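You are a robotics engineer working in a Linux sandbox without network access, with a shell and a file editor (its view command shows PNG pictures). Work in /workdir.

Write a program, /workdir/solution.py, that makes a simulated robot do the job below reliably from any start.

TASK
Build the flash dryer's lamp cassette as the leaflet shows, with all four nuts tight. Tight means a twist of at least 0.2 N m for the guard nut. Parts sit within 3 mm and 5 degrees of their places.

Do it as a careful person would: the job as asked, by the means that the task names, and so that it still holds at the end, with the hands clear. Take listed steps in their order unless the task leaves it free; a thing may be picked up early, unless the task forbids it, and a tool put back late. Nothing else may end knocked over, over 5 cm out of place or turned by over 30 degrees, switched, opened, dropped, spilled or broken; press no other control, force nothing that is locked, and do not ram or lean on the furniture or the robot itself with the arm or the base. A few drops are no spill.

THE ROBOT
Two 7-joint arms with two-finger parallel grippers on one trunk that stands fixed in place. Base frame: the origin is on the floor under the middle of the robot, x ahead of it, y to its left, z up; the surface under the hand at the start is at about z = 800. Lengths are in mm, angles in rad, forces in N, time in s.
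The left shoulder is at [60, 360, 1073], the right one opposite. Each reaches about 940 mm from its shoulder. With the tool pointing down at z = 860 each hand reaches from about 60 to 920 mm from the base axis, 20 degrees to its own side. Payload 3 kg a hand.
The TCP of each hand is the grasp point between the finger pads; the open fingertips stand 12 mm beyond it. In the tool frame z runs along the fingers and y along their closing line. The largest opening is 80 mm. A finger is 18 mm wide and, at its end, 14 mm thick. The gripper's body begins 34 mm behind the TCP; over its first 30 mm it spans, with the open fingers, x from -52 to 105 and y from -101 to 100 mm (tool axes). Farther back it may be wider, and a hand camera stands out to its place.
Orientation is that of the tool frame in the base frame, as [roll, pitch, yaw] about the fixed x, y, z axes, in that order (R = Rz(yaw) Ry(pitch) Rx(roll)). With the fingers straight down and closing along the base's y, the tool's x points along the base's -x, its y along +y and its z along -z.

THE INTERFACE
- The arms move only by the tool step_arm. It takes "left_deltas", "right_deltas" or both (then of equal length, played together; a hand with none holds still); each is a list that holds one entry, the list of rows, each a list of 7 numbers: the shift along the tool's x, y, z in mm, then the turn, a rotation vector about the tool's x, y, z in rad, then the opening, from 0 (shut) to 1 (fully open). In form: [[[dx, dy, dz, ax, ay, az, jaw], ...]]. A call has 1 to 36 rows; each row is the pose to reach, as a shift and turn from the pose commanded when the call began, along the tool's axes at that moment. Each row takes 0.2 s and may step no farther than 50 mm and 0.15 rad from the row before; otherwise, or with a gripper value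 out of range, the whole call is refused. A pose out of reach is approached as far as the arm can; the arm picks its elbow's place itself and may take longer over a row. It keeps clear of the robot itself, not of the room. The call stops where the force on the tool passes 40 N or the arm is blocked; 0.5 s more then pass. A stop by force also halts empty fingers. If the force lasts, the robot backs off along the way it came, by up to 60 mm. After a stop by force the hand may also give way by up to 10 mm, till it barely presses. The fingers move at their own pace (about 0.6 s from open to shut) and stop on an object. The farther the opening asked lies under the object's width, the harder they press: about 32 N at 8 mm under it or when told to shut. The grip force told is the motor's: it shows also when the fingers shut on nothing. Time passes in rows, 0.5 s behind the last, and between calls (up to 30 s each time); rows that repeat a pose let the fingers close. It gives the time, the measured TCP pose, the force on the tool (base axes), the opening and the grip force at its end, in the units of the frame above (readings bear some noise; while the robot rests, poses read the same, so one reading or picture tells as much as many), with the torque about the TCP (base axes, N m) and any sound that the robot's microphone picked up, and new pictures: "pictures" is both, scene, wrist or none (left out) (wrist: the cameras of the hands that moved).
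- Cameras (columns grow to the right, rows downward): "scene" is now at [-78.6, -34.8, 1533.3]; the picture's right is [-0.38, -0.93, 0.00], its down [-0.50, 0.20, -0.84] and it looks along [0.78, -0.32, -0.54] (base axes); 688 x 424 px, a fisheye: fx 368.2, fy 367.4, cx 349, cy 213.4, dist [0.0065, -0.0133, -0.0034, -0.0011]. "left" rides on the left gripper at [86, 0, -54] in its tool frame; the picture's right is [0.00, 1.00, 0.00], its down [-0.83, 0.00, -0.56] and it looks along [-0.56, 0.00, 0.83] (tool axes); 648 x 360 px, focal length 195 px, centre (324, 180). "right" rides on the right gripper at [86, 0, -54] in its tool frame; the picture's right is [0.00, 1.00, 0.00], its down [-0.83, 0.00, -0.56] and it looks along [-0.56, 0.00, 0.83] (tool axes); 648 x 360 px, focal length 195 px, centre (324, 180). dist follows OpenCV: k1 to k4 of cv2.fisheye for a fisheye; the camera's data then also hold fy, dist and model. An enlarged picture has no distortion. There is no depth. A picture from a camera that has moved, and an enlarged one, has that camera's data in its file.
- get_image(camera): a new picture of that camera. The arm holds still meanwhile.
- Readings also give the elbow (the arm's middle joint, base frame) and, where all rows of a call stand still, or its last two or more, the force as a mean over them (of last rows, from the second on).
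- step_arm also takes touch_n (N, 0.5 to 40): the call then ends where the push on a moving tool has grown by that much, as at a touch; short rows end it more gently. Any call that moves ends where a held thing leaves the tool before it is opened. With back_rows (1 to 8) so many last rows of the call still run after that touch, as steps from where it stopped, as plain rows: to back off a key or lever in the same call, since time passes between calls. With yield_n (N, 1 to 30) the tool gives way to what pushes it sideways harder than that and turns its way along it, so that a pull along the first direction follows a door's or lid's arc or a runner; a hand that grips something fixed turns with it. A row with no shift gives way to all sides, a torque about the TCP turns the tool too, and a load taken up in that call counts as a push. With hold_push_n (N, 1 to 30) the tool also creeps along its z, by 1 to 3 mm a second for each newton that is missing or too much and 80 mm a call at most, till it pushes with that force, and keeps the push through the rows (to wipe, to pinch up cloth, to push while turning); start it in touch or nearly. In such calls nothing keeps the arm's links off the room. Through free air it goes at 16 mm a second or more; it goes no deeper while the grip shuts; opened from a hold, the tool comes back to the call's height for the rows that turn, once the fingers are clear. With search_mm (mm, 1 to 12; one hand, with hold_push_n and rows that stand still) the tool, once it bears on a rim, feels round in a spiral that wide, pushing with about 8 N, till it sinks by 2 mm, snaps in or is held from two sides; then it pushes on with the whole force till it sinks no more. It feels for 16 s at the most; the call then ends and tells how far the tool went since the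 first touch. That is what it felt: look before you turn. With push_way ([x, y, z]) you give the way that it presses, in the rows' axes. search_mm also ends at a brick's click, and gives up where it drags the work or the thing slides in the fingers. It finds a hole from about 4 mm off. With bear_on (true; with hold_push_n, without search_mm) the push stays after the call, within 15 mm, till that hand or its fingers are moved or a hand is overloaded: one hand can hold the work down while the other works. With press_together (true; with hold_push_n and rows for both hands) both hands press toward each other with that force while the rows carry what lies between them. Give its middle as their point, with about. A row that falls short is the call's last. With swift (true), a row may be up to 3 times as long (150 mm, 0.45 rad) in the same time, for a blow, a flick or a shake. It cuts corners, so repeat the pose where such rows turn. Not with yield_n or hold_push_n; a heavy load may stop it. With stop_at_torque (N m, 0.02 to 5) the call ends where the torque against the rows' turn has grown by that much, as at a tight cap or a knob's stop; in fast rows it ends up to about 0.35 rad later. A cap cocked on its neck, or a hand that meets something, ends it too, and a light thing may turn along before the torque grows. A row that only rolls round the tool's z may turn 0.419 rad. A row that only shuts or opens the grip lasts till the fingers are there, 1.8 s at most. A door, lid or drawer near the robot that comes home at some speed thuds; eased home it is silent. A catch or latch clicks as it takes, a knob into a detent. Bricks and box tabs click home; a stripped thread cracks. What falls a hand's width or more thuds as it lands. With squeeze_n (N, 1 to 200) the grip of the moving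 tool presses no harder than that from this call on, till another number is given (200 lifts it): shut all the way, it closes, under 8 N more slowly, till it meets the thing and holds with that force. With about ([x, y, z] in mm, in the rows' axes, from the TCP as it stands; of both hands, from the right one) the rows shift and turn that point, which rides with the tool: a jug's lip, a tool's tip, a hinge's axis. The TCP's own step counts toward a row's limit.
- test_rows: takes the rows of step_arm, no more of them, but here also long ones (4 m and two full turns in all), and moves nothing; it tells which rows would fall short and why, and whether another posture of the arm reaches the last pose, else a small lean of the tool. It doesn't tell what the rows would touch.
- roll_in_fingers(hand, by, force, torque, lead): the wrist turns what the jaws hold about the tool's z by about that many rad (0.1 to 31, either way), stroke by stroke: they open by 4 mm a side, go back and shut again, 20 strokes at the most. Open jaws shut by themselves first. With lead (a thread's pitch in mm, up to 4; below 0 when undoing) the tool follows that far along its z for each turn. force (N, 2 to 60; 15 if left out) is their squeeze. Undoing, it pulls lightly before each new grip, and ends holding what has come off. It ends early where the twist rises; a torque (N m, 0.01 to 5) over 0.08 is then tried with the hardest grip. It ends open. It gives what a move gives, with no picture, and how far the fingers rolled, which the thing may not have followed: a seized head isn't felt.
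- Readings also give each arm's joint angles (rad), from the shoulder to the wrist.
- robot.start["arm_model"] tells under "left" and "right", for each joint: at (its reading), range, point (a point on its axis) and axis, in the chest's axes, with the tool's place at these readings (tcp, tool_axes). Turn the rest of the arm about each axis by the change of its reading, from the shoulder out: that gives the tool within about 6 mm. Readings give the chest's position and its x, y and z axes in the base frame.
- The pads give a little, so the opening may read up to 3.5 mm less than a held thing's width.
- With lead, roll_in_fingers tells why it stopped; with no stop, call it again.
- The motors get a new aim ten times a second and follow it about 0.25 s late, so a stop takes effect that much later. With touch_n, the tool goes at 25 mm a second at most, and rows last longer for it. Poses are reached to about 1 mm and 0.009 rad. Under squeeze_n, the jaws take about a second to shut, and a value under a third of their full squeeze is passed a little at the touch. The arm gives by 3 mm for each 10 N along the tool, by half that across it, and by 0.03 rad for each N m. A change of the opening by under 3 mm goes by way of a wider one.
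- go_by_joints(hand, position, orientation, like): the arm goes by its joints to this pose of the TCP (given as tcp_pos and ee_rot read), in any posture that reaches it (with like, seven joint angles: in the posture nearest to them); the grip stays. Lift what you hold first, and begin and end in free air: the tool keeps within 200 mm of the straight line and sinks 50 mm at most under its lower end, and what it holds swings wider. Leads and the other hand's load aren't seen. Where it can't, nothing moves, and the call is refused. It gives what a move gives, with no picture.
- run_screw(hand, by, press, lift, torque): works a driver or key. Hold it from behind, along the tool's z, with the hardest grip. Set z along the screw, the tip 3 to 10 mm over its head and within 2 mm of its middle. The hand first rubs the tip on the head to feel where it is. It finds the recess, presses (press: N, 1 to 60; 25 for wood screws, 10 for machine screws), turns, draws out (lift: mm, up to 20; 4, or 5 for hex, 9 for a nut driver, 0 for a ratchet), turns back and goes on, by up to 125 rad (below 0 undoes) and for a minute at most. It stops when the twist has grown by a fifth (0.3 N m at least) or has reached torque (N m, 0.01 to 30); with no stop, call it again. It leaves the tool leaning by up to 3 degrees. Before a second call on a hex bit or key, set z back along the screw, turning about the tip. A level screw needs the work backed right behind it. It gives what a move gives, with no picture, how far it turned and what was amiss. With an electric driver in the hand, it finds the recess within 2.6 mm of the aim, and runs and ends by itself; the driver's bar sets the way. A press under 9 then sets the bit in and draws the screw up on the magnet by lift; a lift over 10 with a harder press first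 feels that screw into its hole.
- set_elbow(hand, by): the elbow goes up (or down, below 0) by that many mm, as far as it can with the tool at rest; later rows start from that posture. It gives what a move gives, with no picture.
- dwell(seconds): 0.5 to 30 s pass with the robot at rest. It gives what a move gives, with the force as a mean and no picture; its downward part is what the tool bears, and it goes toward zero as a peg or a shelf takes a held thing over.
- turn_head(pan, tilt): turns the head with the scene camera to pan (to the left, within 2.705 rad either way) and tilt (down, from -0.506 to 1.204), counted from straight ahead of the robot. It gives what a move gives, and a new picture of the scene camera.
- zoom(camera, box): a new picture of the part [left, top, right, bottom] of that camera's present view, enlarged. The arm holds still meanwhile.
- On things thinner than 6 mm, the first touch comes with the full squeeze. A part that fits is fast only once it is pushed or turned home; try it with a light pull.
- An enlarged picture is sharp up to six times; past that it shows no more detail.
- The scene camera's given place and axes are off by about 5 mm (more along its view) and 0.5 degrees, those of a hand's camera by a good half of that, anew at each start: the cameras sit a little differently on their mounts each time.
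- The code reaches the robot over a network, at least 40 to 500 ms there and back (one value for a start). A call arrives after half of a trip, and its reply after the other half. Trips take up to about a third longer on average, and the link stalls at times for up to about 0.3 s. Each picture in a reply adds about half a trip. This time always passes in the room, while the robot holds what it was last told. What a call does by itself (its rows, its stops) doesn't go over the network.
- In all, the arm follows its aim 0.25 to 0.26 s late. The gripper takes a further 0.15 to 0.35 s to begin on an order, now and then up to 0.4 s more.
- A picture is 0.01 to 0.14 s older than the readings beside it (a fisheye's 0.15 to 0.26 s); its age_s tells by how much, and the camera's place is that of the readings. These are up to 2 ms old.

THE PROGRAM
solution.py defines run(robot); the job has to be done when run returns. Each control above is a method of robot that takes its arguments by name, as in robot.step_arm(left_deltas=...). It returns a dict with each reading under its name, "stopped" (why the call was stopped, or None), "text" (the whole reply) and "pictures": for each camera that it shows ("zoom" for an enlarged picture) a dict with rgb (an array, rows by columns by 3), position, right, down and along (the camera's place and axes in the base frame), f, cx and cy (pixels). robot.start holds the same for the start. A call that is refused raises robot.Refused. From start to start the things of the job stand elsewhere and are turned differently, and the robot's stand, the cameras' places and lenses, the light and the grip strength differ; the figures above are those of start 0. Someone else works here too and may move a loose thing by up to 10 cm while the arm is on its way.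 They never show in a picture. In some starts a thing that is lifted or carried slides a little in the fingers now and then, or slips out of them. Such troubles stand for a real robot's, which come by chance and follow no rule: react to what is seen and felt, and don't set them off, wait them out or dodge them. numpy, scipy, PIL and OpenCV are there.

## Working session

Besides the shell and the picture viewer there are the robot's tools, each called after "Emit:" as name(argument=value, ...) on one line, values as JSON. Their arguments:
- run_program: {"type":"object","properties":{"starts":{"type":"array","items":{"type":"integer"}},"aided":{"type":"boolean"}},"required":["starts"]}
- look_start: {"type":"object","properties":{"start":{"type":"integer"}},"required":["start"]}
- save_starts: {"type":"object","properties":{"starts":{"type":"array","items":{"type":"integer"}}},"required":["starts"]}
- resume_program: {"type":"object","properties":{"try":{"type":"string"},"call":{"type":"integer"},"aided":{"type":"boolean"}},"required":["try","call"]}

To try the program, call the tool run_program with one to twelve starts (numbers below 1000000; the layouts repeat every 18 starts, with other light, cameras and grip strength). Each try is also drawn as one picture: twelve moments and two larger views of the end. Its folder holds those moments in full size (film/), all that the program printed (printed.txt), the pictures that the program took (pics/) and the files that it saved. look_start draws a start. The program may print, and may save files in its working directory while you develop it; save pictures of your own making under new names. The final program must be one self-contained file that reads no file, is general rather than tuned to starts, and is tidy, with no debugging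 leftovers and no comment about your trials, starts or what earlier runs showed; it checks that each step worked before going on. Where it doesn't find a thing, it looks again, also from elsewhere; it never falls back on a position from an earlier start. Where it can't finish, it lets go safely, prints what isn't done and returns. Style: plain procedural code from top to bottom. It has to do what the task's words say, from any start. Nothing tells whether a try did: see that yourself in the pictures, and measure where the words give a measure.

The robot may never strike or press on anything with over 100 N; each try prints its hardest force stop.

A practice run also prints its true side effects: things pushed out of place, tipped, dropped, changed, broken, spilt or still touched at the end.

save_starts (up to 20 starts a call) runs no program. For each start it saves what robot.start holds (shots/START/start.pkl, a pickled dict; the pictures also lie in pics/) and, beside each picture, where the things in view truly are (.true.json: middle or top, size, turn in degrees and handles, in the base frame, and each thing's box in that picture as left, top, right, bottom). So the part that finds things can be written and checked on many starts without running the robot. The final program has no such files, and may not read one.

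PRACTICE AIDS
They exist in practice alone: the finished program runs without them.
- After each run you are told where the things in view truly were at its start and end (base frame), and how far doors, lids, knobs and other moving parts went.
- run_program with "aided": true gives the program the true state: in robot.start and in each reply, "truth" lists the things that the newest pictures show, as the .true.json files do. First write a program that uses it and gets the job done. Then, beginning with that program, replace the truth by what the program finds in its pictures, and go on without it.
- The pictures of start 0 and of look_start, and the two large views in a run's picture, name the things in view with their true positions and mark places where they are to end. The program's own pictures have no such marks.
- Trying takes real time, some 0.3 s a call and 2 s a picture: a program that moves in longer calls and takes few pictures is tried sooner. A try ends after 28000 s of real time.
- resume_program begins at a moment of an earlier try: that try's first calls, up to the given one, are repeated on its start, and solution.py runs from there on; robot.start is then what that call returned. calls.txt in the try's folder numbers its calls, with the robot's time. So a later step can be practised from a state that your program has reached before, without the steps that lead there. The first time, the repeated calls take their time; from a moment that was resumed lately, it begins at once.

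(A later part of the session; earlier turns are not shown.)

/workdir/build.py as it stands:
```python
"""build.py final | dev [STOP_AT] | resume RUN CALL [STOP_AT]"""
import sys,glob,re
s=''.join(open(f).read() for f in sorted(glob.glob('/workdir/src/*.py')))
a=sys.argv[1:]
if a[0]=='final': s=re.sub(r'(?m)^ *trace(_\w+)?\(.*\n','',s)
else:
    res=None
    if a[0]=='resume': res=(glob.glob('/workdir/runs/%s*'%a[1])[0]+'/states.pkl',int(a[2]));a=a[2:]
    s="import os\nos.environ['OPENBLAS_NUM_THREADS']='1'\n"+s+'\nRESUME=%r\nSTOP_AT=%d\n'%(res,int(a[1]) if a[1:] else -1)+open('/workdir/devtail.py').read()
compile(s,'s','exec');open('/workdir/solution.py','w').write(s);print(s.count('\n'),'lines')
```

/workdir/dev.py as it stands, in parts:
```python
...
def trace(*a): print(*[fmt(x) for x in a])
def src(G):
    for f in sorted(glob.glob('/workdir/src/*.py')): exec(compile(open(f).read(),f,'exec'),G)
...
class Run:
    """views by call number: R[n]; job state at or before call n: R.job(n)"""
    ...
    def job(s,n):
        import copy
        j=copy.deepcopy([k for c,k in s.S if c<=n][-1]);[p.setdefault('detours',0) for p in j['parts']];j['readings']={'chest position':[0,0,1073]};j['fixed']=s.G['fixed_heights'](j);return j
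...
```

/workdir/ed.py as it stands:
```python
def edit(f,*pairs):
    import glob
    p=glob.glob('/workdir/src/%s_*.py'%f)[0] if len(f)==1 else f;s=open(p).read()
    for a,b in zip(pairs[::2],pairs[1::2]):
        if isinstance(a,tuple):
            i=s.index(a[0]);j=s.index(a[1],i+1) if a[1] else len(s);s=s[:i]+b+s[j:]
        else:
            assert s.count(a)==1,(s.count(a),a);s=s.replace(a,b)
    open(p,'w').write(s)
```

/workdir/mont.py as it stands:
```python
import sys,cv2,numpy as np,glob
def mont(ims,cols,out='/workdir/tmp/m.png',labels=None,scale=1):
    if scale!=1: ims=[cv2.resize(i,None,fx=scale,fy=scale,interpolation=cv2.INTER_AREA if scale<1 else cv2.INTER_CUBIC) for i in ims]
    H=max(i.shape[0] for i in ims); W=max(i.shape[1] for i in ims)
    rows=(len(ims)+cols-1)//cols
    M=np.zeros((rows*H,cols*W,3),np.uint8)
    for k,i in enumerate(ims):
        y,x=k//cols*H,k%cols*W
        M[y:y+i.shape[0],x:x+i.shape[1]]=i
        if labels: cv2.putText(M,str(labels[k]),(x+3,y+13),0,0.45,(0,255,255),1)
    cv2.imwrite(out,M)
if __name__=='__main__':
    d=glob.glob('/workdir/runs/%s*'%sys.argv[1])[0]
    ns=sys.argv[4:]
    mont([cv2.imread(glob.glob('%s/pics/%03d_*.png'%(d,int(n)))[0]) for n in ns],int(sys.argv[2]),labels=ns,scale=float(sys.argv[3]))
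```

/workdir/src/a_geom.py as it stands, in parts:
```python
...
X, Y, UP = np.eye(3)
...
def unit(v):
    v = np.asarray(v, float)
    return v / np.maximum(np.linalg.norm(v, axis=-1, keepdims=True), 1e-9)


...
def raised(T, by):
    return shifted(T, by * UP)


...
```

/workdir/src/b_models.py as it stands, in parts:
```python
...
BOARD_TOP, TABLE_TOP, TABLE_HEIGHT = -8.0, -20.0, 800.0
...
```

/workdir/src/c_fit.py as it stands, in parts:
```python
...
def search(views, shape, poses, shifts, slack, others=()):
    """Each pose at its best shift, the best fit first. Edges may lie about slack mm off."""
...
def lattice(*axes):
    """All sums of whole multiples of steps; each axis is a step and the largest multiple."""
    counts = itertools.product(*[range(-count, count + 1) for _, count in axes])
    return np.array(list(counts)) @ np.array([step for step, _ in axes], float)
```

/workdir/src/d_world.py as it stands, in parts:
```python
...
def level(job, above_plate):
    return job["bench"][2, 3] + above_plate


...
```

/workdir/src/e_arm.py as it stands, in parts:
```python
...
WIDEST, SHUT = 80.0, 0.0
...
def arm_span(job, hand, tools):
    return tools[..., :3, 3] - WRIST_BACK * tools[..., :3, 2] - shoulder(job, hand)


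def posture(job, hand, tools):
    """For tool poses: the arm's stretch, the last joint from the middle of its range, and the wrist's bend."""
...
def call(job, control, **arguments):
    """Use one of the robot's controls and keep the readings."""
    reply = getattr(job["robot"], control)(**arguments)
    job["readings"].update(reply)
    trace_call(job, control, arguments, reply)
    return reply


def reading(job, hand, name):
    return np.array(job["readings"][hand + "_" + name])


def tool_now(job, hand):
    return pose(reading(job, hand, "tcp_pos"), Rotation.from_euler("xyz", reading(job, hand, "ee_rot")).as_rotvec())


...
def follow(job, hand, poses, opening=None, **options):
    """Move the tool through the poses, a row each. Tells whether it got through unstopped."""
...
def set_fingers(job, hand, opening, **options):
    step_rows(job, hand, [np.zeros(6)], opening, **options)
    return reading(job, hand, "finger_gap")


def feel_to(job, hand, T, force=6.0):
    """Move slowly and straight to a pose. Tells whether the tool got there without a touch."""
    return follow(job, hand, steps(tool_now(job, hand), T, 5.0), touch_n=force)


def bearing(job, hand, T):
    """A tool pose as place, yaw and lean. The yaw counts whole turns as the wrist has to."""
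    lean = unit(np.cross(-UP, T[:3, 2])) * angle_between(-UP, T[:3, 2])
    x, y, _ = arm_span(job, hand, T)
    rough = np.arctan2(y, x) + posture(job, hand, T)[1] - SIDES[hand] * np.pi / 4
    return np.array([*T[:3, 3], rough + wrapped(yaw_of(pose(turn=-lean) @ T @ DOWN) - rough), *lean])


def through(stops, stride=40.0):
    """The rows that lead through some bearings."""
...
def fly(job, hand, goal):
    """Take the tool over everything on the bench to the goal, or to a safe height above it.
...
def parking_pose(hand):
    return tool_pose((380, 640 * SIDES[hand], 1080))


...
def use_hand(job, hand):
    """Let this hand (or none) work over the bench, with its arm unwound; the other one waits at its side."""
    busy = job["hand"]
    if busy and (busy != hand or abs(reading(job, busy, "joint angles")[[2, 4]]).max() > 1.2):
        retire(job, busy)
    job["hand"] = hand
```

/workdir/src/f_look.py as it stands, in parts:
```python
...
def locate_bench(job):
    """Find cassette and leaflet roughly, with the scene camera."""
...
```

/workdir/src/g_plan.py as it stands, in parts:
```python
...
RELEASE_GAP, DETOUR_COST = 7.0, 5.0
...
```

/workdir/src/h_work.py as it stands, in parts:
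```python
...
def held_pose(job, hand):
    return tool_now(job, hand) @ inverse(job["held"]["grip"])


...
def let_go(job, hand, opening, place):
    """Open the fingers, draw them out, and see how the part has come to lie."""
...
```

```bash
cd /workdir && ./lg 025_start31 370 384; for r in 022 025; do grep -h "short" runs/$r*/log.txt | awk '{z=$6; gsub(/[()]/,"",z); if (z>3.8) print int(z)}' ; done | sort -n | uniq -c | tr '\n' ';'; echo; grep -h "  grip " runs/02[25]*/log.txt | awk '{a=$(NF-2);b=$(NF-1);c=$NF; gsub(/[()]/,"",a);gsub(/[()]/,"",c); m=a>b?a:b; m=m>c?m:c; if (m<0.5 || b>a || c>a) print}' | cut -c1-130
```

```text
370 600  put True <676.3 -117.7 849.3 y0.2 t0.0> 0.12
371 605   travel left <665.6 -117.7 896.2 y-179.8 t175.0> q (0.63 0.87 0.07 1.22 -0.13 0.99 0.74) (293 182 1214)
373 605   grip <-10.0 0.0 8.7 y180.0 t175.0> -> <-10.1 -0.1 8.7 y179.9 t174.9> (0.90 0.85 0.72)
376 606   grip <-10.1 -0.1 8.7 y179.9 t174.9> -> <-10.1 -0.2 8.8 y180.0 t174.8> (0.87 0.82 0.72)
378 609     ! step_arm touch 3 
378 609   short (-0.29 -0.65 24.29) (0.40 0.20 -1.50)
379 629     ! step_arm the left tool went since the first touch: [-1.7, -0.2, -0.2]
379 629   short (-1.83 -0.45 -0.27) (-0.40 -0.20 6.90)
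379 629   short (-1.83 -0.45 -0.27) (-0.40 -0.20 6.90)
380 630     ! step_arm touch 1 
380 630   short (-1.23 -0.31 0.03) (-0.50 0.60 0.50)
380 630   short (-1.23 -0.31 0.03) (-0.50 0.60 0.50)
383 632 STATE 5 open; real 874 cpu 68 mem 395
384 639   travel left <380.0 640.0 1080.0 y180.0 t180.0> q (-0.10 -0.44 -0.58 2.43 -0.26 1.10 -0.51) (-13.30 397 1390)
     23 0;      4 7;     21 8;     12 9;
146 271   grip <0.8 0.0 14.6 y90.0 t175.0> -> <1.2 -0.1 22.3 y89.9 t172.7> (0.50 0.80 0.71)
112 239   grip <-0.5 0.0 7.1 y90.0 t175.0> -> <-1.4 0.0 18.7 y90.0 t173.5> (0.53 0.56 0.41)
243 470   grip <0.8 0.0 4.2 y180.0 t175.0> -> <2.6 0.2 2.1 y-179.8 t174.9> (0.73 0.74 0.49)
205 398   grip <4.4 0.0 10.7 y90.0 t155.0> -> <-0.5 -0.2 12.3 y90.0 t153.8> (0.61 0.66 0.59)
259 530   grip <-0.5 0.0 7.0 y180.0 t120.0> -> <3.0 -0.3 8.5 y179.9 t120.8> (0.55 0.66 0.55)
344 671   grip <-0.0 0.0 3.3 y180.0 t180.0> -> <1.0 -0.1 10.8 y179.8 t179.7> (0.61 0.66 0.56)
712 1233   grip <-1.4 0.0 6.7 y180.0 t115.0> -> <-3.1 -0.2 8.0 y-179.9 t115.3> (0.66 0.67 0.55)
224 425   grip <3.3 -0.0 9.9 y-180.0 t90.0> -> <8.1 0.7 11.7 y179.3 t89.3> (0.41 0.63 0.53)
451 802   grip <0.3 0.0 5.9 y90.0 t180.0> -> <-0.3 0.3 13.5 y89.9 t179.2> (0.50 0.58 0.48)
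555 964   grip <-2.1 -0.1 8.0 y180.0 t179.8> -> <-3.4 -0.4 9.2 y-180.0 t178.9> (0.57 0.59 0.49)
69 158   grip <-0.3 0.0 6.6 y90.0 t180.0> -> <0.6 -0.1 15.6 y89.9 t179.0> (0.54 0.81 0.71)
267 487   grip <0.2 0.0 4.1 y180.0 t180.0> -> <1.9 0.0 3.7 y179.8 t179.0> (0.74 0.77 0.63)
543 934   grip <2.6 0.0 5.7 y180.0 t125.0> -> <3.8 0.1 5.0 y180.0 t123.6> (0.39 0.39 0.34)
546 937   grip <3.8 0.1 5.0 y180.0 t123.6> -> <4.3 0.2 4.3 y180.0 t123.8> (0.41 0.37 0.32)
109 228   grip <1.4 0.0 7.8 y90.0 t180.0> -> <3.7 0.1 19.9 y90.0 t178.8> (0.59 0.77 0.45)
169 331   grip <-0.3 0.0 6.7 y180.0 t165.0> -> <-11.9 -0.3 0.5 y179.8 t165.3> (0.22 0.33 0.21)
173 336   grip <-0.3 0.0 6.7 y180.0 t165.0> -> <2.0 0.2 16.7 y-179.9 t166.6> (0.33 0.48 0.31)
137 305   grip <0.5 0.0 10.6 y180.0 t125.0> -> <6.6 -0.1 13.9 y-180.0 t123.2> (0.27 0.67 0.55)
458 904   grip <-9.8 0.0 11.7 y180.0 t175.0> -> <-3.0 0.1 12.2 y180.0 t174.8> (0.72 0.82 0.72)
424 714   grip <0.2 0.0 6.0 y90.0 t180.0> -> <-0.0 0.0 9.9 y89.9 t179.8> (0.60 0.61 0.51)
```

```bash
cd /workdir && cat > e1.py <<'E'
from ed import edit
edit('e','LOAD_CLEARANCE = 20.0, 14.0','LOAD_CLEARANCE = 20.0, 17.0',
('def retire','def travel'),'''def retire(job, hand):
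    """Take a hand from the bench to its side. Where a joint's end stops it, it climbs on with the wrist eased."""
    arrived = fly(job, hand, parking_pose(hand))
    for _ in range(3):
        now = tool_now(job, hand)
        if arrived or now[2, 3] > level(job, 230):
            break
        start, twist = bearing(job, hand, now), posture(job, hand, now)[1]
        rolled_over = abs(reading(job, hand, "joint angles")[4]) > np.pi / 2
        lean = unit(np.cross(arm_span(job, hand, now), UP)) if rolled_over else 0.3 * start[4:]
        follow(job, hand, through([start, np.array([*start[:2], level(job, 260), start[3] - 0.3 * twist, *lean])]))
    park(job, hand)


''')
edit('f','''    shifts = lattice((frame[:3, 0], 12), (frame[:3, 2], 8))''','''    shifts = lattice((frame[:3, 0], 12), (frame[:3, 2], 11)) - 7 * frame[:3, 2]''')
edit('h',
'''    raise RuntimeError(f"there is no place to put the {part['kind']}")
''','''    part["tries"] += 1
    put_down(job, hand)
''',
'''def comes_free(''','''def put_down(job, hand):
    """Lower the held part where it is, till it bears on something, and let go."""
    feel_to(job, hand, raised(tool_now(job, hand), TABLE_HEIGHT - tool_now(job, hand)[2, 3]))
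    let_go(job, hand, job["held"]["width"] + RELEASE_GAP, held_pose(job, hand))


def comes_free(''',
('def withdraw','def report'),'''def withdraw(job):
    """Put down what is still held, open the fingers and take the hand away."""
    hand = job["hand"]
    if job["held"]:
        put_down(job, hand)
    elif hand:
        set_fingers(job, hand, min(reading(job, hand, "finger_gap") + RELEASE_GAP, WIDEST))
    use_hand(job, None)


''')
E
python3 e1.py; python3 build.py dev; python3 - <<'E' >> solution.py
from dev import *
src(globals())
A=Run(globals(),'025_start28')[530]['tool'];B=Run(globals(),'025_start26')[152]['tool'];C=Run(globals(),'025_start21')[543]['tool']
import re
q=re.search(r' q \((.*?)\)',[l for l in open('runs/025_start26/log.txt') if l.startswith('150 ') and 'travel' in l][0] if 0 else [l for l in open('runs/025_start26/log.txt') if 'travel' in l and int(l.split()[0])<152][-1]).group(1).split()
print('CASES=',[(A.tolist(),[0.53,1.05,0.65,1.22,2.02,-0.57,-2.36]),(B.tolist(),[float(x) for x in q]),(C.tolist(),[0.64,0.76,0.09,1.78,-0.89,0.00,0.78])])
print('''
def build(job):
    for hand in ("right", "left"): park(job, hand)
    locate_bench(job)
    for T,q in CASES:
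        T=raised(np.array(T),90);job['hand']='right'
        call(job,'go_by_joints',hand='right',position=T[:3,3].tolist(),like=q,orientation=Rotation.from_matrix(T[:3, :3]).as_euler("xyz").tolist())
        trace('X at',tool_now(job,'right'),reading(job,'right','joint angles'))
        retire(job,'right')
old_park=park
def park(job,hand):
    trace('X park from',tool_now(job,hand),reading(job,hand,'joint angles'));old_park(job,hand)
''')
E
```

```text
2037 lines
```

Emit:
run_program(starts=[28], aided=true)

```text
start 28: the program ran to its end; ended at 61 s after 22 calls; force stops 0; side effects: none; picture: runs/026_start28/film.png
truly, at the start (base frame, mm): lamp saddle middle [652.0, 133.0, 824.0], turned -8.0 degrees; lamp saddle middle [832.0, 13.0, 824.0], turned 58.0 degrees; lamp saddle middle [787.0, 337.0, 810.0], turned -89.0 degrees; lamp saddle middle [631.0, 70.0, 824.0], turned -104.0 degrees; lamp saddle middle [499.0, 204.0, 812.0], turned 2.0 degrees; lamp saddle middle [588.0, 228.0, 824.0], turned 178.0 degrees; lamp saddle middle [593.0, 347.0, 812.0], turned -85.0 degrees; lamp saddle middle [684.0, 338.0, 812.0], turned 3.0 degrees; quartz lamp middle [716.0, 180.0, 829.0], turned -90.0 degrees; quartz lamp middle [754.0, 180.0, 829.0], turned -90.0 degrees; quartz lamp middle [792.0, 180.0, 829.0], turned -90.0 degrees; quartz lamp middle [867.0, 266.0, 806.0], turned 91.0 degrees; keeper bar middle [547.0, 180.0, 825.0], turned -90.0 degrees; keeper bar middle [547.0, -340.0, 825.0], turned -90.0 degrees; lamp guard middle [785.0, -345.0, 822.0], turned -177.0 degrees; guard nut middle [518.0, 4.0, 820.0], turned 162.0 degrees
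truly, at the end (base frame, mm): lamp saddle middle [652.0, 133.0, 824.0], turned -8.0 degrees; lamp saddle middle [832.0, 13.0, 824.0], turned 58.0 degrees; lamp saddle middle [787.0, 337.0, 810.0], turned -89.0 degrees; lamp saddle middle [631.0, 70.0, 824.0], turned -104.0 degrees; lamp saddle middle [499.0, 204.0, 812.0], turned 2.0 degrees; lamp saddle middle [588.0, 228.0, 824.0], turned 178.0 degrees; lamp saddle middle [593.0, 347.0, 812.0], turned -85.0 degrees; lamp saddle middle [684.0, 338.0, 812.0], turned 3.0 degrees; quartz lamp middle [716.0, 180.0, 829.0], turned -90.0 degrees; quartz lamp middle [754.0, 180.0, 829.0], turned -90.0 degrees; quartz lamp middle [792.0, 180.0, 829.0], turned -90.0 degrees; quartz lamp middle [867.0, 266.0, 806.0], turned 91.0 degrees; keeper bar middle [547.0, 180.0, 825.0], turned -90.0 degrees; keeper bar middle [547.0, -340.0, 825.0], turned -90.0 degrees; lamp guard middle [785.0, -345.0, 822.0], turned -177.0 degrees; guard nut middle [518.0, 4.0, 820.0], turned 162.0 degrees
not done: 8 saddle(s) not in place
not done: 4 lamp(s) not in place
not done: 2 bar(s) not in place
not done: 1 guard(s) not in place
not done: 4 nut(s) not in place
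0 of 4 nuts are tight
```

```bash
cd /workdir && ./lg 026_start28 0 100
```

```text
0 0 X park from <508.1 -198.5 1107.8 y179.9 t180.0> (0.21 -0.24 0.13 2.24 0.04 1.14 0.32)
1 3 X park from <576.5 351.7 1120.7 y179.9 t180.0> (0.02 -0.13 -0.01 2.09 0.00 1.18 0.02)
8 11 leaflet (1.00 223) <264.2 26.8 -17.2 y-3.4 t32.4>
9 17 X at <562.1 173.1 934.1 y-134.6 t145.0> (1.52 0.73 -0.72 1.80 1.17 0.30 -0.77)
10 23   travel right <380.0 -640.0 1080.0 y180.0 t180.0> q (1.68 0.47 -2.46 2.42 0.32 1.12 -0.98) (104 -268 1385)
10 23 X park from <383.6 -642.2 1078.4 y-179.8 t179.8> (1.68 0.47 -2.46 2.42 0.32 1.12 -0.98)
12 34 X at <726.8 -217.6 939.1 y0.2 t140.2> (-2.22 -0.86 2.06 1.68 -1.80 -0.54 -0.76)
13 37     ! step_arm right hand row 15 (row 15: joint 1, 5, 6 at its end ; short by 18.0 mm and 0.105
13 37   travel right <380.0 -640.0 1080.0 y180.0 t180.0> q (-2.85 -0.27 2.71 1.91 -2.86 -0.57 0.91) (218 -348 1357)
14 39     ! step_arm right hand row 5 (row 5: joint 5 at its end ; short by 4.0 mm and 0.035 rad)
15 43 X park from <591.9 -382.1 1080.2 y-95.7 t122.7> (-1.22 -0.28 0.99 2.67 -0.66 -0.50 -0.79)
17 49 X at <562.7 173.1 934.5 y-134.8 t144.9> (0.53 0.58 0.25 1.86 -0.70 0.13 0.57)
18 56   travel right <380.0 -640.0 1080.0 y180.0 t180.0> q (-1.06 -0.39 0.32 2.43 0.14 1.08 -0.83) (60.90 -308 1392)
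18 56 X park from <382.6 -641.4 1079.6 y-179.8 t179.9> (-1.06 -0.39 0.32 2.43 0.14 1.08 -0.83)
21 60   travel right <380.0 -640.0 1080.0 y180.0 t180.0> q (-0.72 -0.38 0.01 2.44 0.00 1.07 -0.72) (32.80 -332 1398)
21 60 X park from <380.1 -640.1 1079.6 y179.7 t180.0> (-0.72 -0.38 0.01 2.44 0.00 1.07 -0.72)
```

```bash
cd /workdir && wc -l src/*.py && cat build.py && ls runs | tail -20 && df -h . | tail -1
```

```text
  201 src/a_geom.py
  111 src/b_models.py
  204 src/c_fit.py
  328 src/d_world.py
  211 src/e_arm.py
  267 src/f_look.py
  239 src/g_plan.py
  430 src/h_work.py
 1991 total
"""build.py final | dev [STOP_AT] | resume RUN CALL [STOP_AT]"""
import sys,glob,re
s=''.join(open(f).read() for f in sorted(glob.glob('/workdir/src/*.py')))
a=sys.argv[1:]
if a[0]=='final': s=re.sub(r'(?m)^ *trace(_\w+)?\(.*\n','',s)
else:
    res=None
    if a[0]=='resume': res=(glob.glob('/workdir/runs/%s*'%a[1])[0]+'/states.pkl',int(a[2]));a=a[2:]
    s="import os\nos.environ['OPENBLAS_NUM_THREADS']='1'\n"+s+'\nRESUME=%r\nSTOP_AT=%d\n'%(res,int(a[1]) if a[1:] else -1)+open('/workdir/devtail.py').read()
compile(s,'s','exec');open('/workdir/solution.py','w').write(s);print(s.count('\n'),'lines')
021_start20
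021_start22
021_start23
021_start30
022_start0
022_start19
022_start20
022_start23
022_start25
022_start34
023_start0
024_start0
025_start21
025_start24
025_start26
025_start27
025_start28
025_start29
025_start31
026_start28
/dev/vda        252G  4.3G   77G   6% /
```

```bash
cd /workdir && cat src/h_work.py
```

```text
# ---------------------------------------------------------------- handling the parts

SQUEEZE = dict(saddle=200, lamp=22, bar=200, guard=200, nut=200)
MOST_TRIES = 3
LEAD, SNUG, TIGHT = 1.0, 0.13, 0.31
SLOW_PACE, FAST_PACE = 0.14, 0.4
LIGHT_GRIP, CLEAR_OF_NUT = 21.0, 36.0


def is_holding(job, hand):
    return 0.55 * job["held"]["width"] < reading(job, hand, "finger_gap") < job["held"]["width"] + 3


def held_pose(job, hand):
    return tool_now(job, hand) @ inverse(job["held"]["grip"])


def downward(job, hand):
    """The way down, in the tool's axes."""
    return (-tool_now(job, hand)[2, :3]).tolist()


def back_off(job, hand, opening=None):
    now = tool_now(job, hand)
    follow(job, hand, [shifted(now, rise * pad_upward(now)) for rise in (4, 10, 18, 28)], opening)


def approach(job, plan):
    """Look at the part from high above and again from close by. Tells whether it is there."""
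    hand, part = plan["hand"], plan["part"]
    believed = part["pose"][:3, 3]
    for height in (100, 35):
        tool = shifted(plan["tool"], part["pose"][:3, 3] - believed)
        travel(job, hand, raised(tool, height), plan["opening"])
        if not check_part(job, hand, part, rough=height == 100):
            return False
    return True


def take_hold(job, plan):
    """Shut the fingers on a part. Tells whether they hold it. One that was gripped askew may stay so."""
    hand, part, grip = plan["hand"], plan["part"], plan["grip"]
    gap = set_fingers(job, hand, SHUT, squeeze_n=SQUEEZE[part["kind"]])
    miss = inverse(plan["tool"]) @ tool_now(job, hand)
    part.update(grip=grip["pose"] @ pose(miss[:3, 3] * (1, 0, 1)), width=grip["width"])
    as_it_lay = inverse(part["pose"]) @ tool_now(job, hand)
    if grip["width"] + 2 < gap < np.ptp(SHAPES[part["kind"]]["skin"] @ as_it_lay[:3, 1]) + 1:
        part.update(grip=as_it_lay, width=gap)
    trace('  holding', gap, part['width'], reading(job, hand, 'gripper_force'), reading(job, hand, 'contact_force'))
    job["held"] = part
    return is_holding(job, hand)


def pick_up(job, plan):
    """Grip a part and lift it a little. Tells whether it is in the hand."""
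    hand, tool, grounded = plan["hand"], plan["tool"], plan["grip"]["room"] == 0
    above = shifted(tool, 18 * pad_upward(tool))
    now = tool_now(job, hand)
    if np.linalg.norm((now - above)[:2, 3]) > 6 or turn_between(now, tool) > 0.12:
        if not travel(job, hand, above, plan["opening"]):
            return False
    job["openings"][hand] = plan["opening"]
    if feel_to(job, hand, above):
        feel_to(job, hand, raised(tool, -5) if grounded else tool)
    trace('  at part', (tool_now(job, hand) - tool)[:3, 3], reading(job, hand, 'contact_force'))
    if distance(tool_now(job, hand), raised(tool, -2 if grounded else -1)) < 4.5:
        if grounded:
            follow(job, hand, [raised(tool_now(job, hand), -1.5)])
        if take_hold(job, plan) and feel_to(job, hand, raised(tool, 10), 15) and is_holding(job, hand):
            forget(job, plan["part"])
            return True
        job["held"] = None
        feel_to(job, hand, tool)
        set_fingers(job, hand, plan["opening"])
    back_off(job, hand)
    job["surveyed"] = False
    return False


def let_go(job, hand, opening, place):
    """Open the fingers, draw them out, and see how the part has come to lie."""
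    part = job["held"]
    set_fingers(job, hand, opening)
    back_off(job, hand)
    part.update(pose=place, views=[])
    job["held"] = None
    job["parts"].append(part)
    return check_part(job, hand, part, rough=not is_seated(job, part))


def settled(kind, T):
    """The pose into which a part falls back when it is set down on the board with a tilt."""
    skin = carry(T, SHAPES[kind]["skin"])
    return turned(T, righting(T), skin[skin[:, 2].argmin()])


def set_aside(job, hand, place):
    """Lower the held part till it touches the board, and let go. Tells whether it got there."""
    part = job["held"]
    feel_to(job, hand, raised(place, -3) @ part["grip"], 5)
    trace('  aside', (held_pose(job, hand) - place)[:3, 3])
    if held_pose(job, hand)[2, 3] - place[2, 3] > 8:
        return False
    part["detours"] += 1
    let_go(job, hand, part["width"] + 2 * RELEASE_GAP, settled(part["kind"], place))
    return True


def put_down(job, hand):
    """Lower the held part where it is, till it bears on something, and let go."""
    feel_to(job, hand, raised(tool_now(job, hand), TABLE_HEIGHT - tool_now(job, hand)[2, 3]))
    let_go(job, hand, job["held"]["width"] + RELEASE_GAP, held_pose(job, hand))


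def comes_free(job, hand, rise):
    """Pull the held part up lightly. Tells whether it came along."""
    start = tool_now(job, hand)
    for _ in range(2):
        if feel_to(job, hand, raised(start, rise), 5):
            break
    trace('  pull', (tool_now(job, hand) - start)[:3, 3], reading(job, hand, 'contact_force'))
    return tool_now(job, hand)[2, 3] - start[2, 3] > rise / 3


def feel_round(job, hand, push, radius):
    """Press the held part down, and move it in a spiral till it sinks in."""
    step_rows(job, hand, [np.zeros(6)] * 2, hold_push_n=push, search_mm=radius, push_way=downward(job, hand))


def slide_home(job, hand, place):
    """Lower the held part into its seat, feeling for the way in. Tells whether it got to the bottom."""
    part = job["held"]

    def miss():
        trace('  short', (held_pose(job, hand) - place)[:3, 3], reading(job, hand, 'contact_force'))
        return (held_pose(job, hand) - place)[:3, 3]

    for _ in range(3):
        feel_to(job, hand, raised(place, -4) @ part["grip"])
        if miss()[2] < 3.8 or not is_holding(job, hand):
            break
        feel_round(job, hand, 8, 3)
        if miss()[2] > ENTRY[part["kind"]] - 2 or np.hypot(*miss()[:2]) > 4:
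            return False
    return miss()[2] < 3.8 and is_holding(job, hand)


def insert(job, hand, place):
    """Put the held part in its seat, and let go. Tells whether it went in."""
    part = job["held"]
    kind, entry = part["kind"], ENTRY[part["kind"]]
    on_bench = inverse(job["bench"]) @ place
    if not feel_to(job, hand, raised(place, entry + 4) @ part["grip"]) or not is_holding(job, hand):
        return False
    check_grip(job, hand)
    place = job["bench"] @ on_bench
    feel_to(job, hand, raised(place, entry + 1.5) @ part["grip"])
    if kind == "nut":
        place, stays = raised(place, THREAD), start_nut(job, hand, place)
    else:
        stays = slide_home(job, hand, place) or not comes_free(job, hand, entry + 4)
    if not stays or not is_holding(job, hand):
        return False
    if let_go(job, hand, part["width"] + RELEASE_GAP, place) and is_seated(job, part):
        part["pose"] = place
    return True


def deliver(job, hand, seat):
    """Bring the held part to the seat, or else to a free spot on the board."""
    part = job["held"]
    for attempt in range(7):
        if not is_holding(job, hand):
            print("a", part["kind"], "slipped out of the fingers")
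            job.update(held=None, surveyed=False)
            return
        ground, hold = terrain(job), (part["grip"], part["width"], 1 + attempt)
        put = put_in(job, ground, hand, seat, *hold) if seat and attempt < 4 else None
        put = put or put_aside(job, ground, hand, part["kind"], *hold)
        if not put:
            continue
        trace(' put', put['seat'] is not None, put['place'], put['cost'])
        on_bench = inverse(job["bench"]) @ put["place"]
        if not travel(job, hand, put["place"] @ part["grip"]) or not is_holding(job, hand):
            continue
        check_grip(job, hand)
        place = job["bench"] @ on_bench
        tool = place @ part["grip"]
        if (turn_between(tool, tool_now(job, hand)) < 0.1
                and room_for_hand(job, ground, hand, tool, part["width"] + RELEASE_GAP) > -0.5 - attempt
                and (insert if put["seat"] else set_aside)(job, hand, place)):
            return
    part["tries"] += 1
    put_down(job, hand)


def look_at(job, part):
    """Look at a part from above with the nearer hand. Tells whether it is there."""
    place = part["pose"][:3, 3]
    hand = min(SIDES, key=lambda hand: np.linalg.norm(place - shoulder(job, hand)))
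    use_hand(job, hand)
    for height in (130, 70):
        travel(job, hand, within_reach(job, hand, place + height * UP, -180 * SIDES[hand] * DEG, 20 * DEG), WIDEST)
        if not check_part(job, hand, part, rough=height == 130):
            return False
    return True


def push_part(job, part, hand, path):
    """Push a part with the fingertips, and see where it has come to lie."""
    use_hand(job, hand)
    if travel(job, hand, path[0], SHUT) and feel_to(job, hand, raised(path[0], 8)) and feel_to(job, hand, path[0]):
        feel_to(job, hand, path[-1])
        trace('  pushed', (tool_now(job, hand) - path[-1])[:3, 3], reading(job, hand, 'contact_force'))
        part.update(pose=shifted(part["pose"], (tool_now(job, hand) - path[1])[:3, 3]), views=[], tries=0)
        feel_to(job, hand, shifted(tool_now(job, hand), (path[0] - path[1])[:3, 3]))
    back_off(job, hand)
    look_at(job, part)


def make_room(job, parts, seat):
    """For parts that offer no grip: look closer, then give a move that clears a neighbour away, or push one clear."""
    part = min(parts, key=lambda part: part["tries"])
    kind = part["kind"]
    part["tries"] += 1
    if part["tries"] > 2 * MOST_TRIES:
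        raise RuntimeError(f"a {kind} lies where it cannot be gripped")
    if not look_at(job, part):
        return None
    plan = best_move(job, [part], SIDES, seat)
    if plan and part["tries"] <= MOST_TRIES:
        return plan
    for other in job["parts"]:
        near = other is not part and not is_seated(job, other) and distance(other["pose"], part["pose"]) < 220
        if near and not plan and can_grip(job, terrain(job, part, other), kind, part["pose"]):
            clearing = best_move(job, [other], SIDES)
            if clearing:
                return clearing
    push = freeing_push(job, part)
    trace('FREE', part['kind'], part['pose'], push and (push[0], push[1][0], push[1][-1]))
    if not push:
        return plan
    push_part(job, part, *push)
    return None


def fill_seat(job, seat):
    """Make one move toward filling a seat. Loose parts that lie on the cassette come first."""
    loose = [part for part in job["parts"] if not is_seated(job, part)]
    in_the_way = [part for part in loose if (abs(carry(
        inverse(job["bench"]) @ part["pose"], SHAPES[part["kind"]]["skin"])[:, :2]) < 102).all(1).any()]
    parts = in_the_way or [part for part in loose if part["kind"] == seat[0]]
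    if not parts:
        if job["searches"] == 3:
            raise RuntimeError(f"a {seat[0]} is not to be found")
        job.update(searches=job["searches"] + 1, surveyed=False)
        return
    hopeful = [part for part in parts if part["tries"] < MOST_TRIES]
    plan = best_move(job, hopeful, SIDES, seat) or make_room(job, parts, seat)
    if not plan:
        return
    trace('PLAN', plan['hand'], plan['part']['kind'], plan['part']['pose'], plan['tool'], plan['opening'], plan['seat'] is not None, plan['cost'])
    hand, part = plan["hand"], plan["part"]
    use_hand(job, hand)
    if approach(job, plan) and not is_seated(job, part):
        plan = best_move(job, [part], [hand], seat, tool_now(job, hand))
        trace(' replan', plan and (plan['tool'], inverse(plan['grip']['pose']), plan['opening'], plan['seat'] is not None, plan['cost']))
        if plan and pick_up(job, plan):
            deliver(job, hand, plan["seat"])
        else:
            part["tries"] += 1


# ---------------------------------------------------------------- turning the nuts

def turn_nut(job, hand, stud, angle, pace, **options):
    """Turn the hand clockwise about a stud, sinking with the thread. Tells whether nothing stopped it.

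    Only an upright tool, rolling round its own axis, can keep a fast pace.
    """
    now = tool_now(job, hand)
    axis = UP
    if now[2, 2] > -0.999 or pace <= SLOW_PACE:
        axis, pace, options["about"] = -now[2, :3], min(pace, SLOW_PACE), carry(inverse(now), stud).tolist()
    angles = np.linspace(0, angle, int(abs(angle) / pace) + 2)[1:]
    return step_rows(job, hand, [[*(axis * a * LEAD / (2 * np.pi)), *(axis * a)] for a in angles], **options)


def start_nut(job, hand, place):
    """Set the held nut on its stud, feel for the thread and turn it in. Tells whether it holds."""
    low = raised(place, 2) @ job["held"]["grip"]
    if feel_to(job, hand, low) or not is_holding(job, hand):
        return False
    trace('  nut off', (held_pose(job, hand) - place)[:3, 3], reading(job, hand, 'contact_force'))
    if comes_free(job, hand, 6):
        feel_to(job, hand, low)
        feel_round(job, hand, 4, 3.5)
    turn_nut(job, hand, held_pose(job, hand)[:3, 3], 120 * DEG, SLOW_PACE, hold_push_n=4, push_way=downward(job, hand))
    trace('  nut off', (held_pose(job, hand) - place)[:3, 3], reading(job, hand, 'contact_force'))
    return is_holding(job, hand) and not comes_free(job, hand, 14)


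def best_stroke(job, nut):
    """The hand, the tool pose and the angle with which a nut on its stud is best turned."""
    ground, best = terrain(job, nut), (-np.inf, None, None, 0)
    yaws = range(0, -360, -10)
    for hand, pitch in itertools.product(SIDES, (0, -10, 10, -15, 15, -20, 20, -30, 30)):
        grip = raised(DOWN, 2.5) @ pose(turn=pitch * DEG * Y) @ pose((0, 0, -4 - abs(pitch) / 7))
        tools = pose((*nut["pose"][:2, 3], level(job, 50))) @ turns_about(UP, yaws) @ grip
        fine = np.isfinite(strain(job, hand, tools))
        fine &= [room_for_hand(job, ground, hand, T, CLEAR_OF_NUT) > 1 for T in tools]
        for first in range(len(yaws)):
            angle = (np.roll(fine, -first).argmin() - 1) * 10 * DEG
            worth = angle - abs(pitch) / 20 - (pitch != 0) + (hand == job["hand"]) / 2
            if angle > 0.5 and worth > best[0]:
                best = (worth, hand, raised(tools[first], nut["pose"][2, 3] - level(job, 50)), angle)
    if best[1] is None:
        raise RuntimeError("a nut is out of reach")
    return best[1:]


def pull_tight(job, hand, stud, angle):
    """Turn the gripped nut in small steps till the twist at the wrist stays high. Tells whether it does."""
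    twists = [0, 0]
    for _ in range(int(angle / 0.07)):
        turn_nut(job, hand, stud, 0.07, 0.04)
        twists.append(reading(job, hand, "wrist_torque")[2])
        if np.mean(twists[-3:]) > TIGHT:
            break
    trace('  twists', twists[2:])
    return np.mean(twists[-3:]) > TIGHT


def tighten(job, nut):
    """Run a nut down with a light grip, stroke by stroke, and pull it tight with a firm one."""
    hand, tool, angle = best_stroke(job, nut)
    trace('TIGHTEN', hand, tool, angle)
    use_hand(job, hand)
    travel(job, hand, tool, CLEAR_OF_NUT)
    grip = inverse(nut["pose"]) @ tool
    follow_bench(job, [whole_view(job, hand)], [])
    snug = False
    for _ in range(int(60 / angle) + 4):
        stud = nut["pose"][:3, 3]
        feel_to(job, hand, nut["pose"] @ grip)
        gripped = set_fingers(job, hand, SHUT if snug else LIGHT_GRIP, squeeze_n=200 if snug else 22) > LIGHT_GRIP + 1.5
        before = posture(job, hand, tool_now(job, hand))[1]
        if gripped and snug:
            snug = nut["tight"] = pull_tight(job, hand, stud, min(angle, 1.2))
        elif gripped:
            snug = not turn_nut(job, hand, stud, angle, FAST_PACE, stop_at_torque=SNUG)
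        done = before - posture(job, hand, tool_now(job, hand))[1]
        trace('  stroke', snug, done, tool_now(job, hand), reading(job, hand, 'wrist_torque'), reading(job, hand, 'contact_force'), reading(job, hand, 'gripper_force'))
        nut["pose"] = raised(nut["pose"], -min(done * LEAD / (2 * np.pi), stud[2] - level(job, 50)))
        set_fingers(job, hand, CLEAR_OF_NUT)
        if nut.get("tight") or not gripped:
            break
        turn_nut(job, hand, stud, -done, FAST_PACE)
    back_off(job, hand)
    job["surveyed"] = nut.get("tight")


# ---------------------------------------------------------------- the job

def prepare(job):
    """Clear the view, find the cassette and set the cameras right."""
    for hand in ("right", "left"):
        park(job, hand)
    locate_bench(job)
    for hand in ("right", "left"):
        if not (calibrate_hand(job, hand) or calibrate_hand(job, hand)):
            raise RuntimeError(f"the {hand} hand's camera does not show the cassette")
    calibrate_scene(job)
    locate_leaflet(job)
    job["fixed"] = fixed_heights(job)


def build(job):
    """Fill the seats in their order, looking the bench over after each kind of part; then tighten the nuts."""
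    prepare(job)
    stage = None
    for _ in range(90):
        trace_state(job)
        seats = open_seats(job)
        slack = [nut for nut in parts_of(job, "nut") if not nut.get("tight")]
        due = seats[0][0] if seats else "nut" if slack else "last look"
        if due != stage or not job["surveyed"]:
            stage = due
            survey(job)
        elif seats:
            fill_seat(job, seats[0])
        elif slack:
            tighten(job, slack[-1])
        else:
            return
    raise RuntimeError("too many moves went wrong")


def withdraw(job):
    """Put down what is still held, open the fingers and take the hand away."""
    hand = job["hand"]
    if job["held"]:
        put_down(job, hand)
    elif hand:
        set_fingers(job, hand, min(reading(job, hand, "finger_gap") + RELEASE_GAP, WIDEST))
    use_hand(job, None)


def report(job):
    """Print what is not done."""
    due = [kind for kind, _ in open_seats(job)]
    for kind in dict.fromkeys(due):
        print(f"not done: {due.count(kind)} {kind}(s) not in place")
    tight = sum(1 for nut in parts_of(job, "nut") if nut.get("tight"))
    print(f"{tight} of {COUNTS['nut']} nuts are tight")


def run(robot):
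    job = {"robot": robot, "readings": dict(robot.start), "scene picture": robot.start["pictures"]["scene"],
           "offsets": {hand: [] for hand in SIDES}, "openings": {hand: WIDEST for hand in SIDES},
           "corrections": {camera: np.zeros(9) for camera in ("scene", *SIDES)}, "board tints": {},
           "parts": [], "hand": None, "held": None, "surveyed": False, "searches": 0}
    for step in (build, withdraw):
        try:
            step(job)
        except (RuntimeError, robot.Refused) as trouble:
            print("stopped:", trouble)
    report(job)
```

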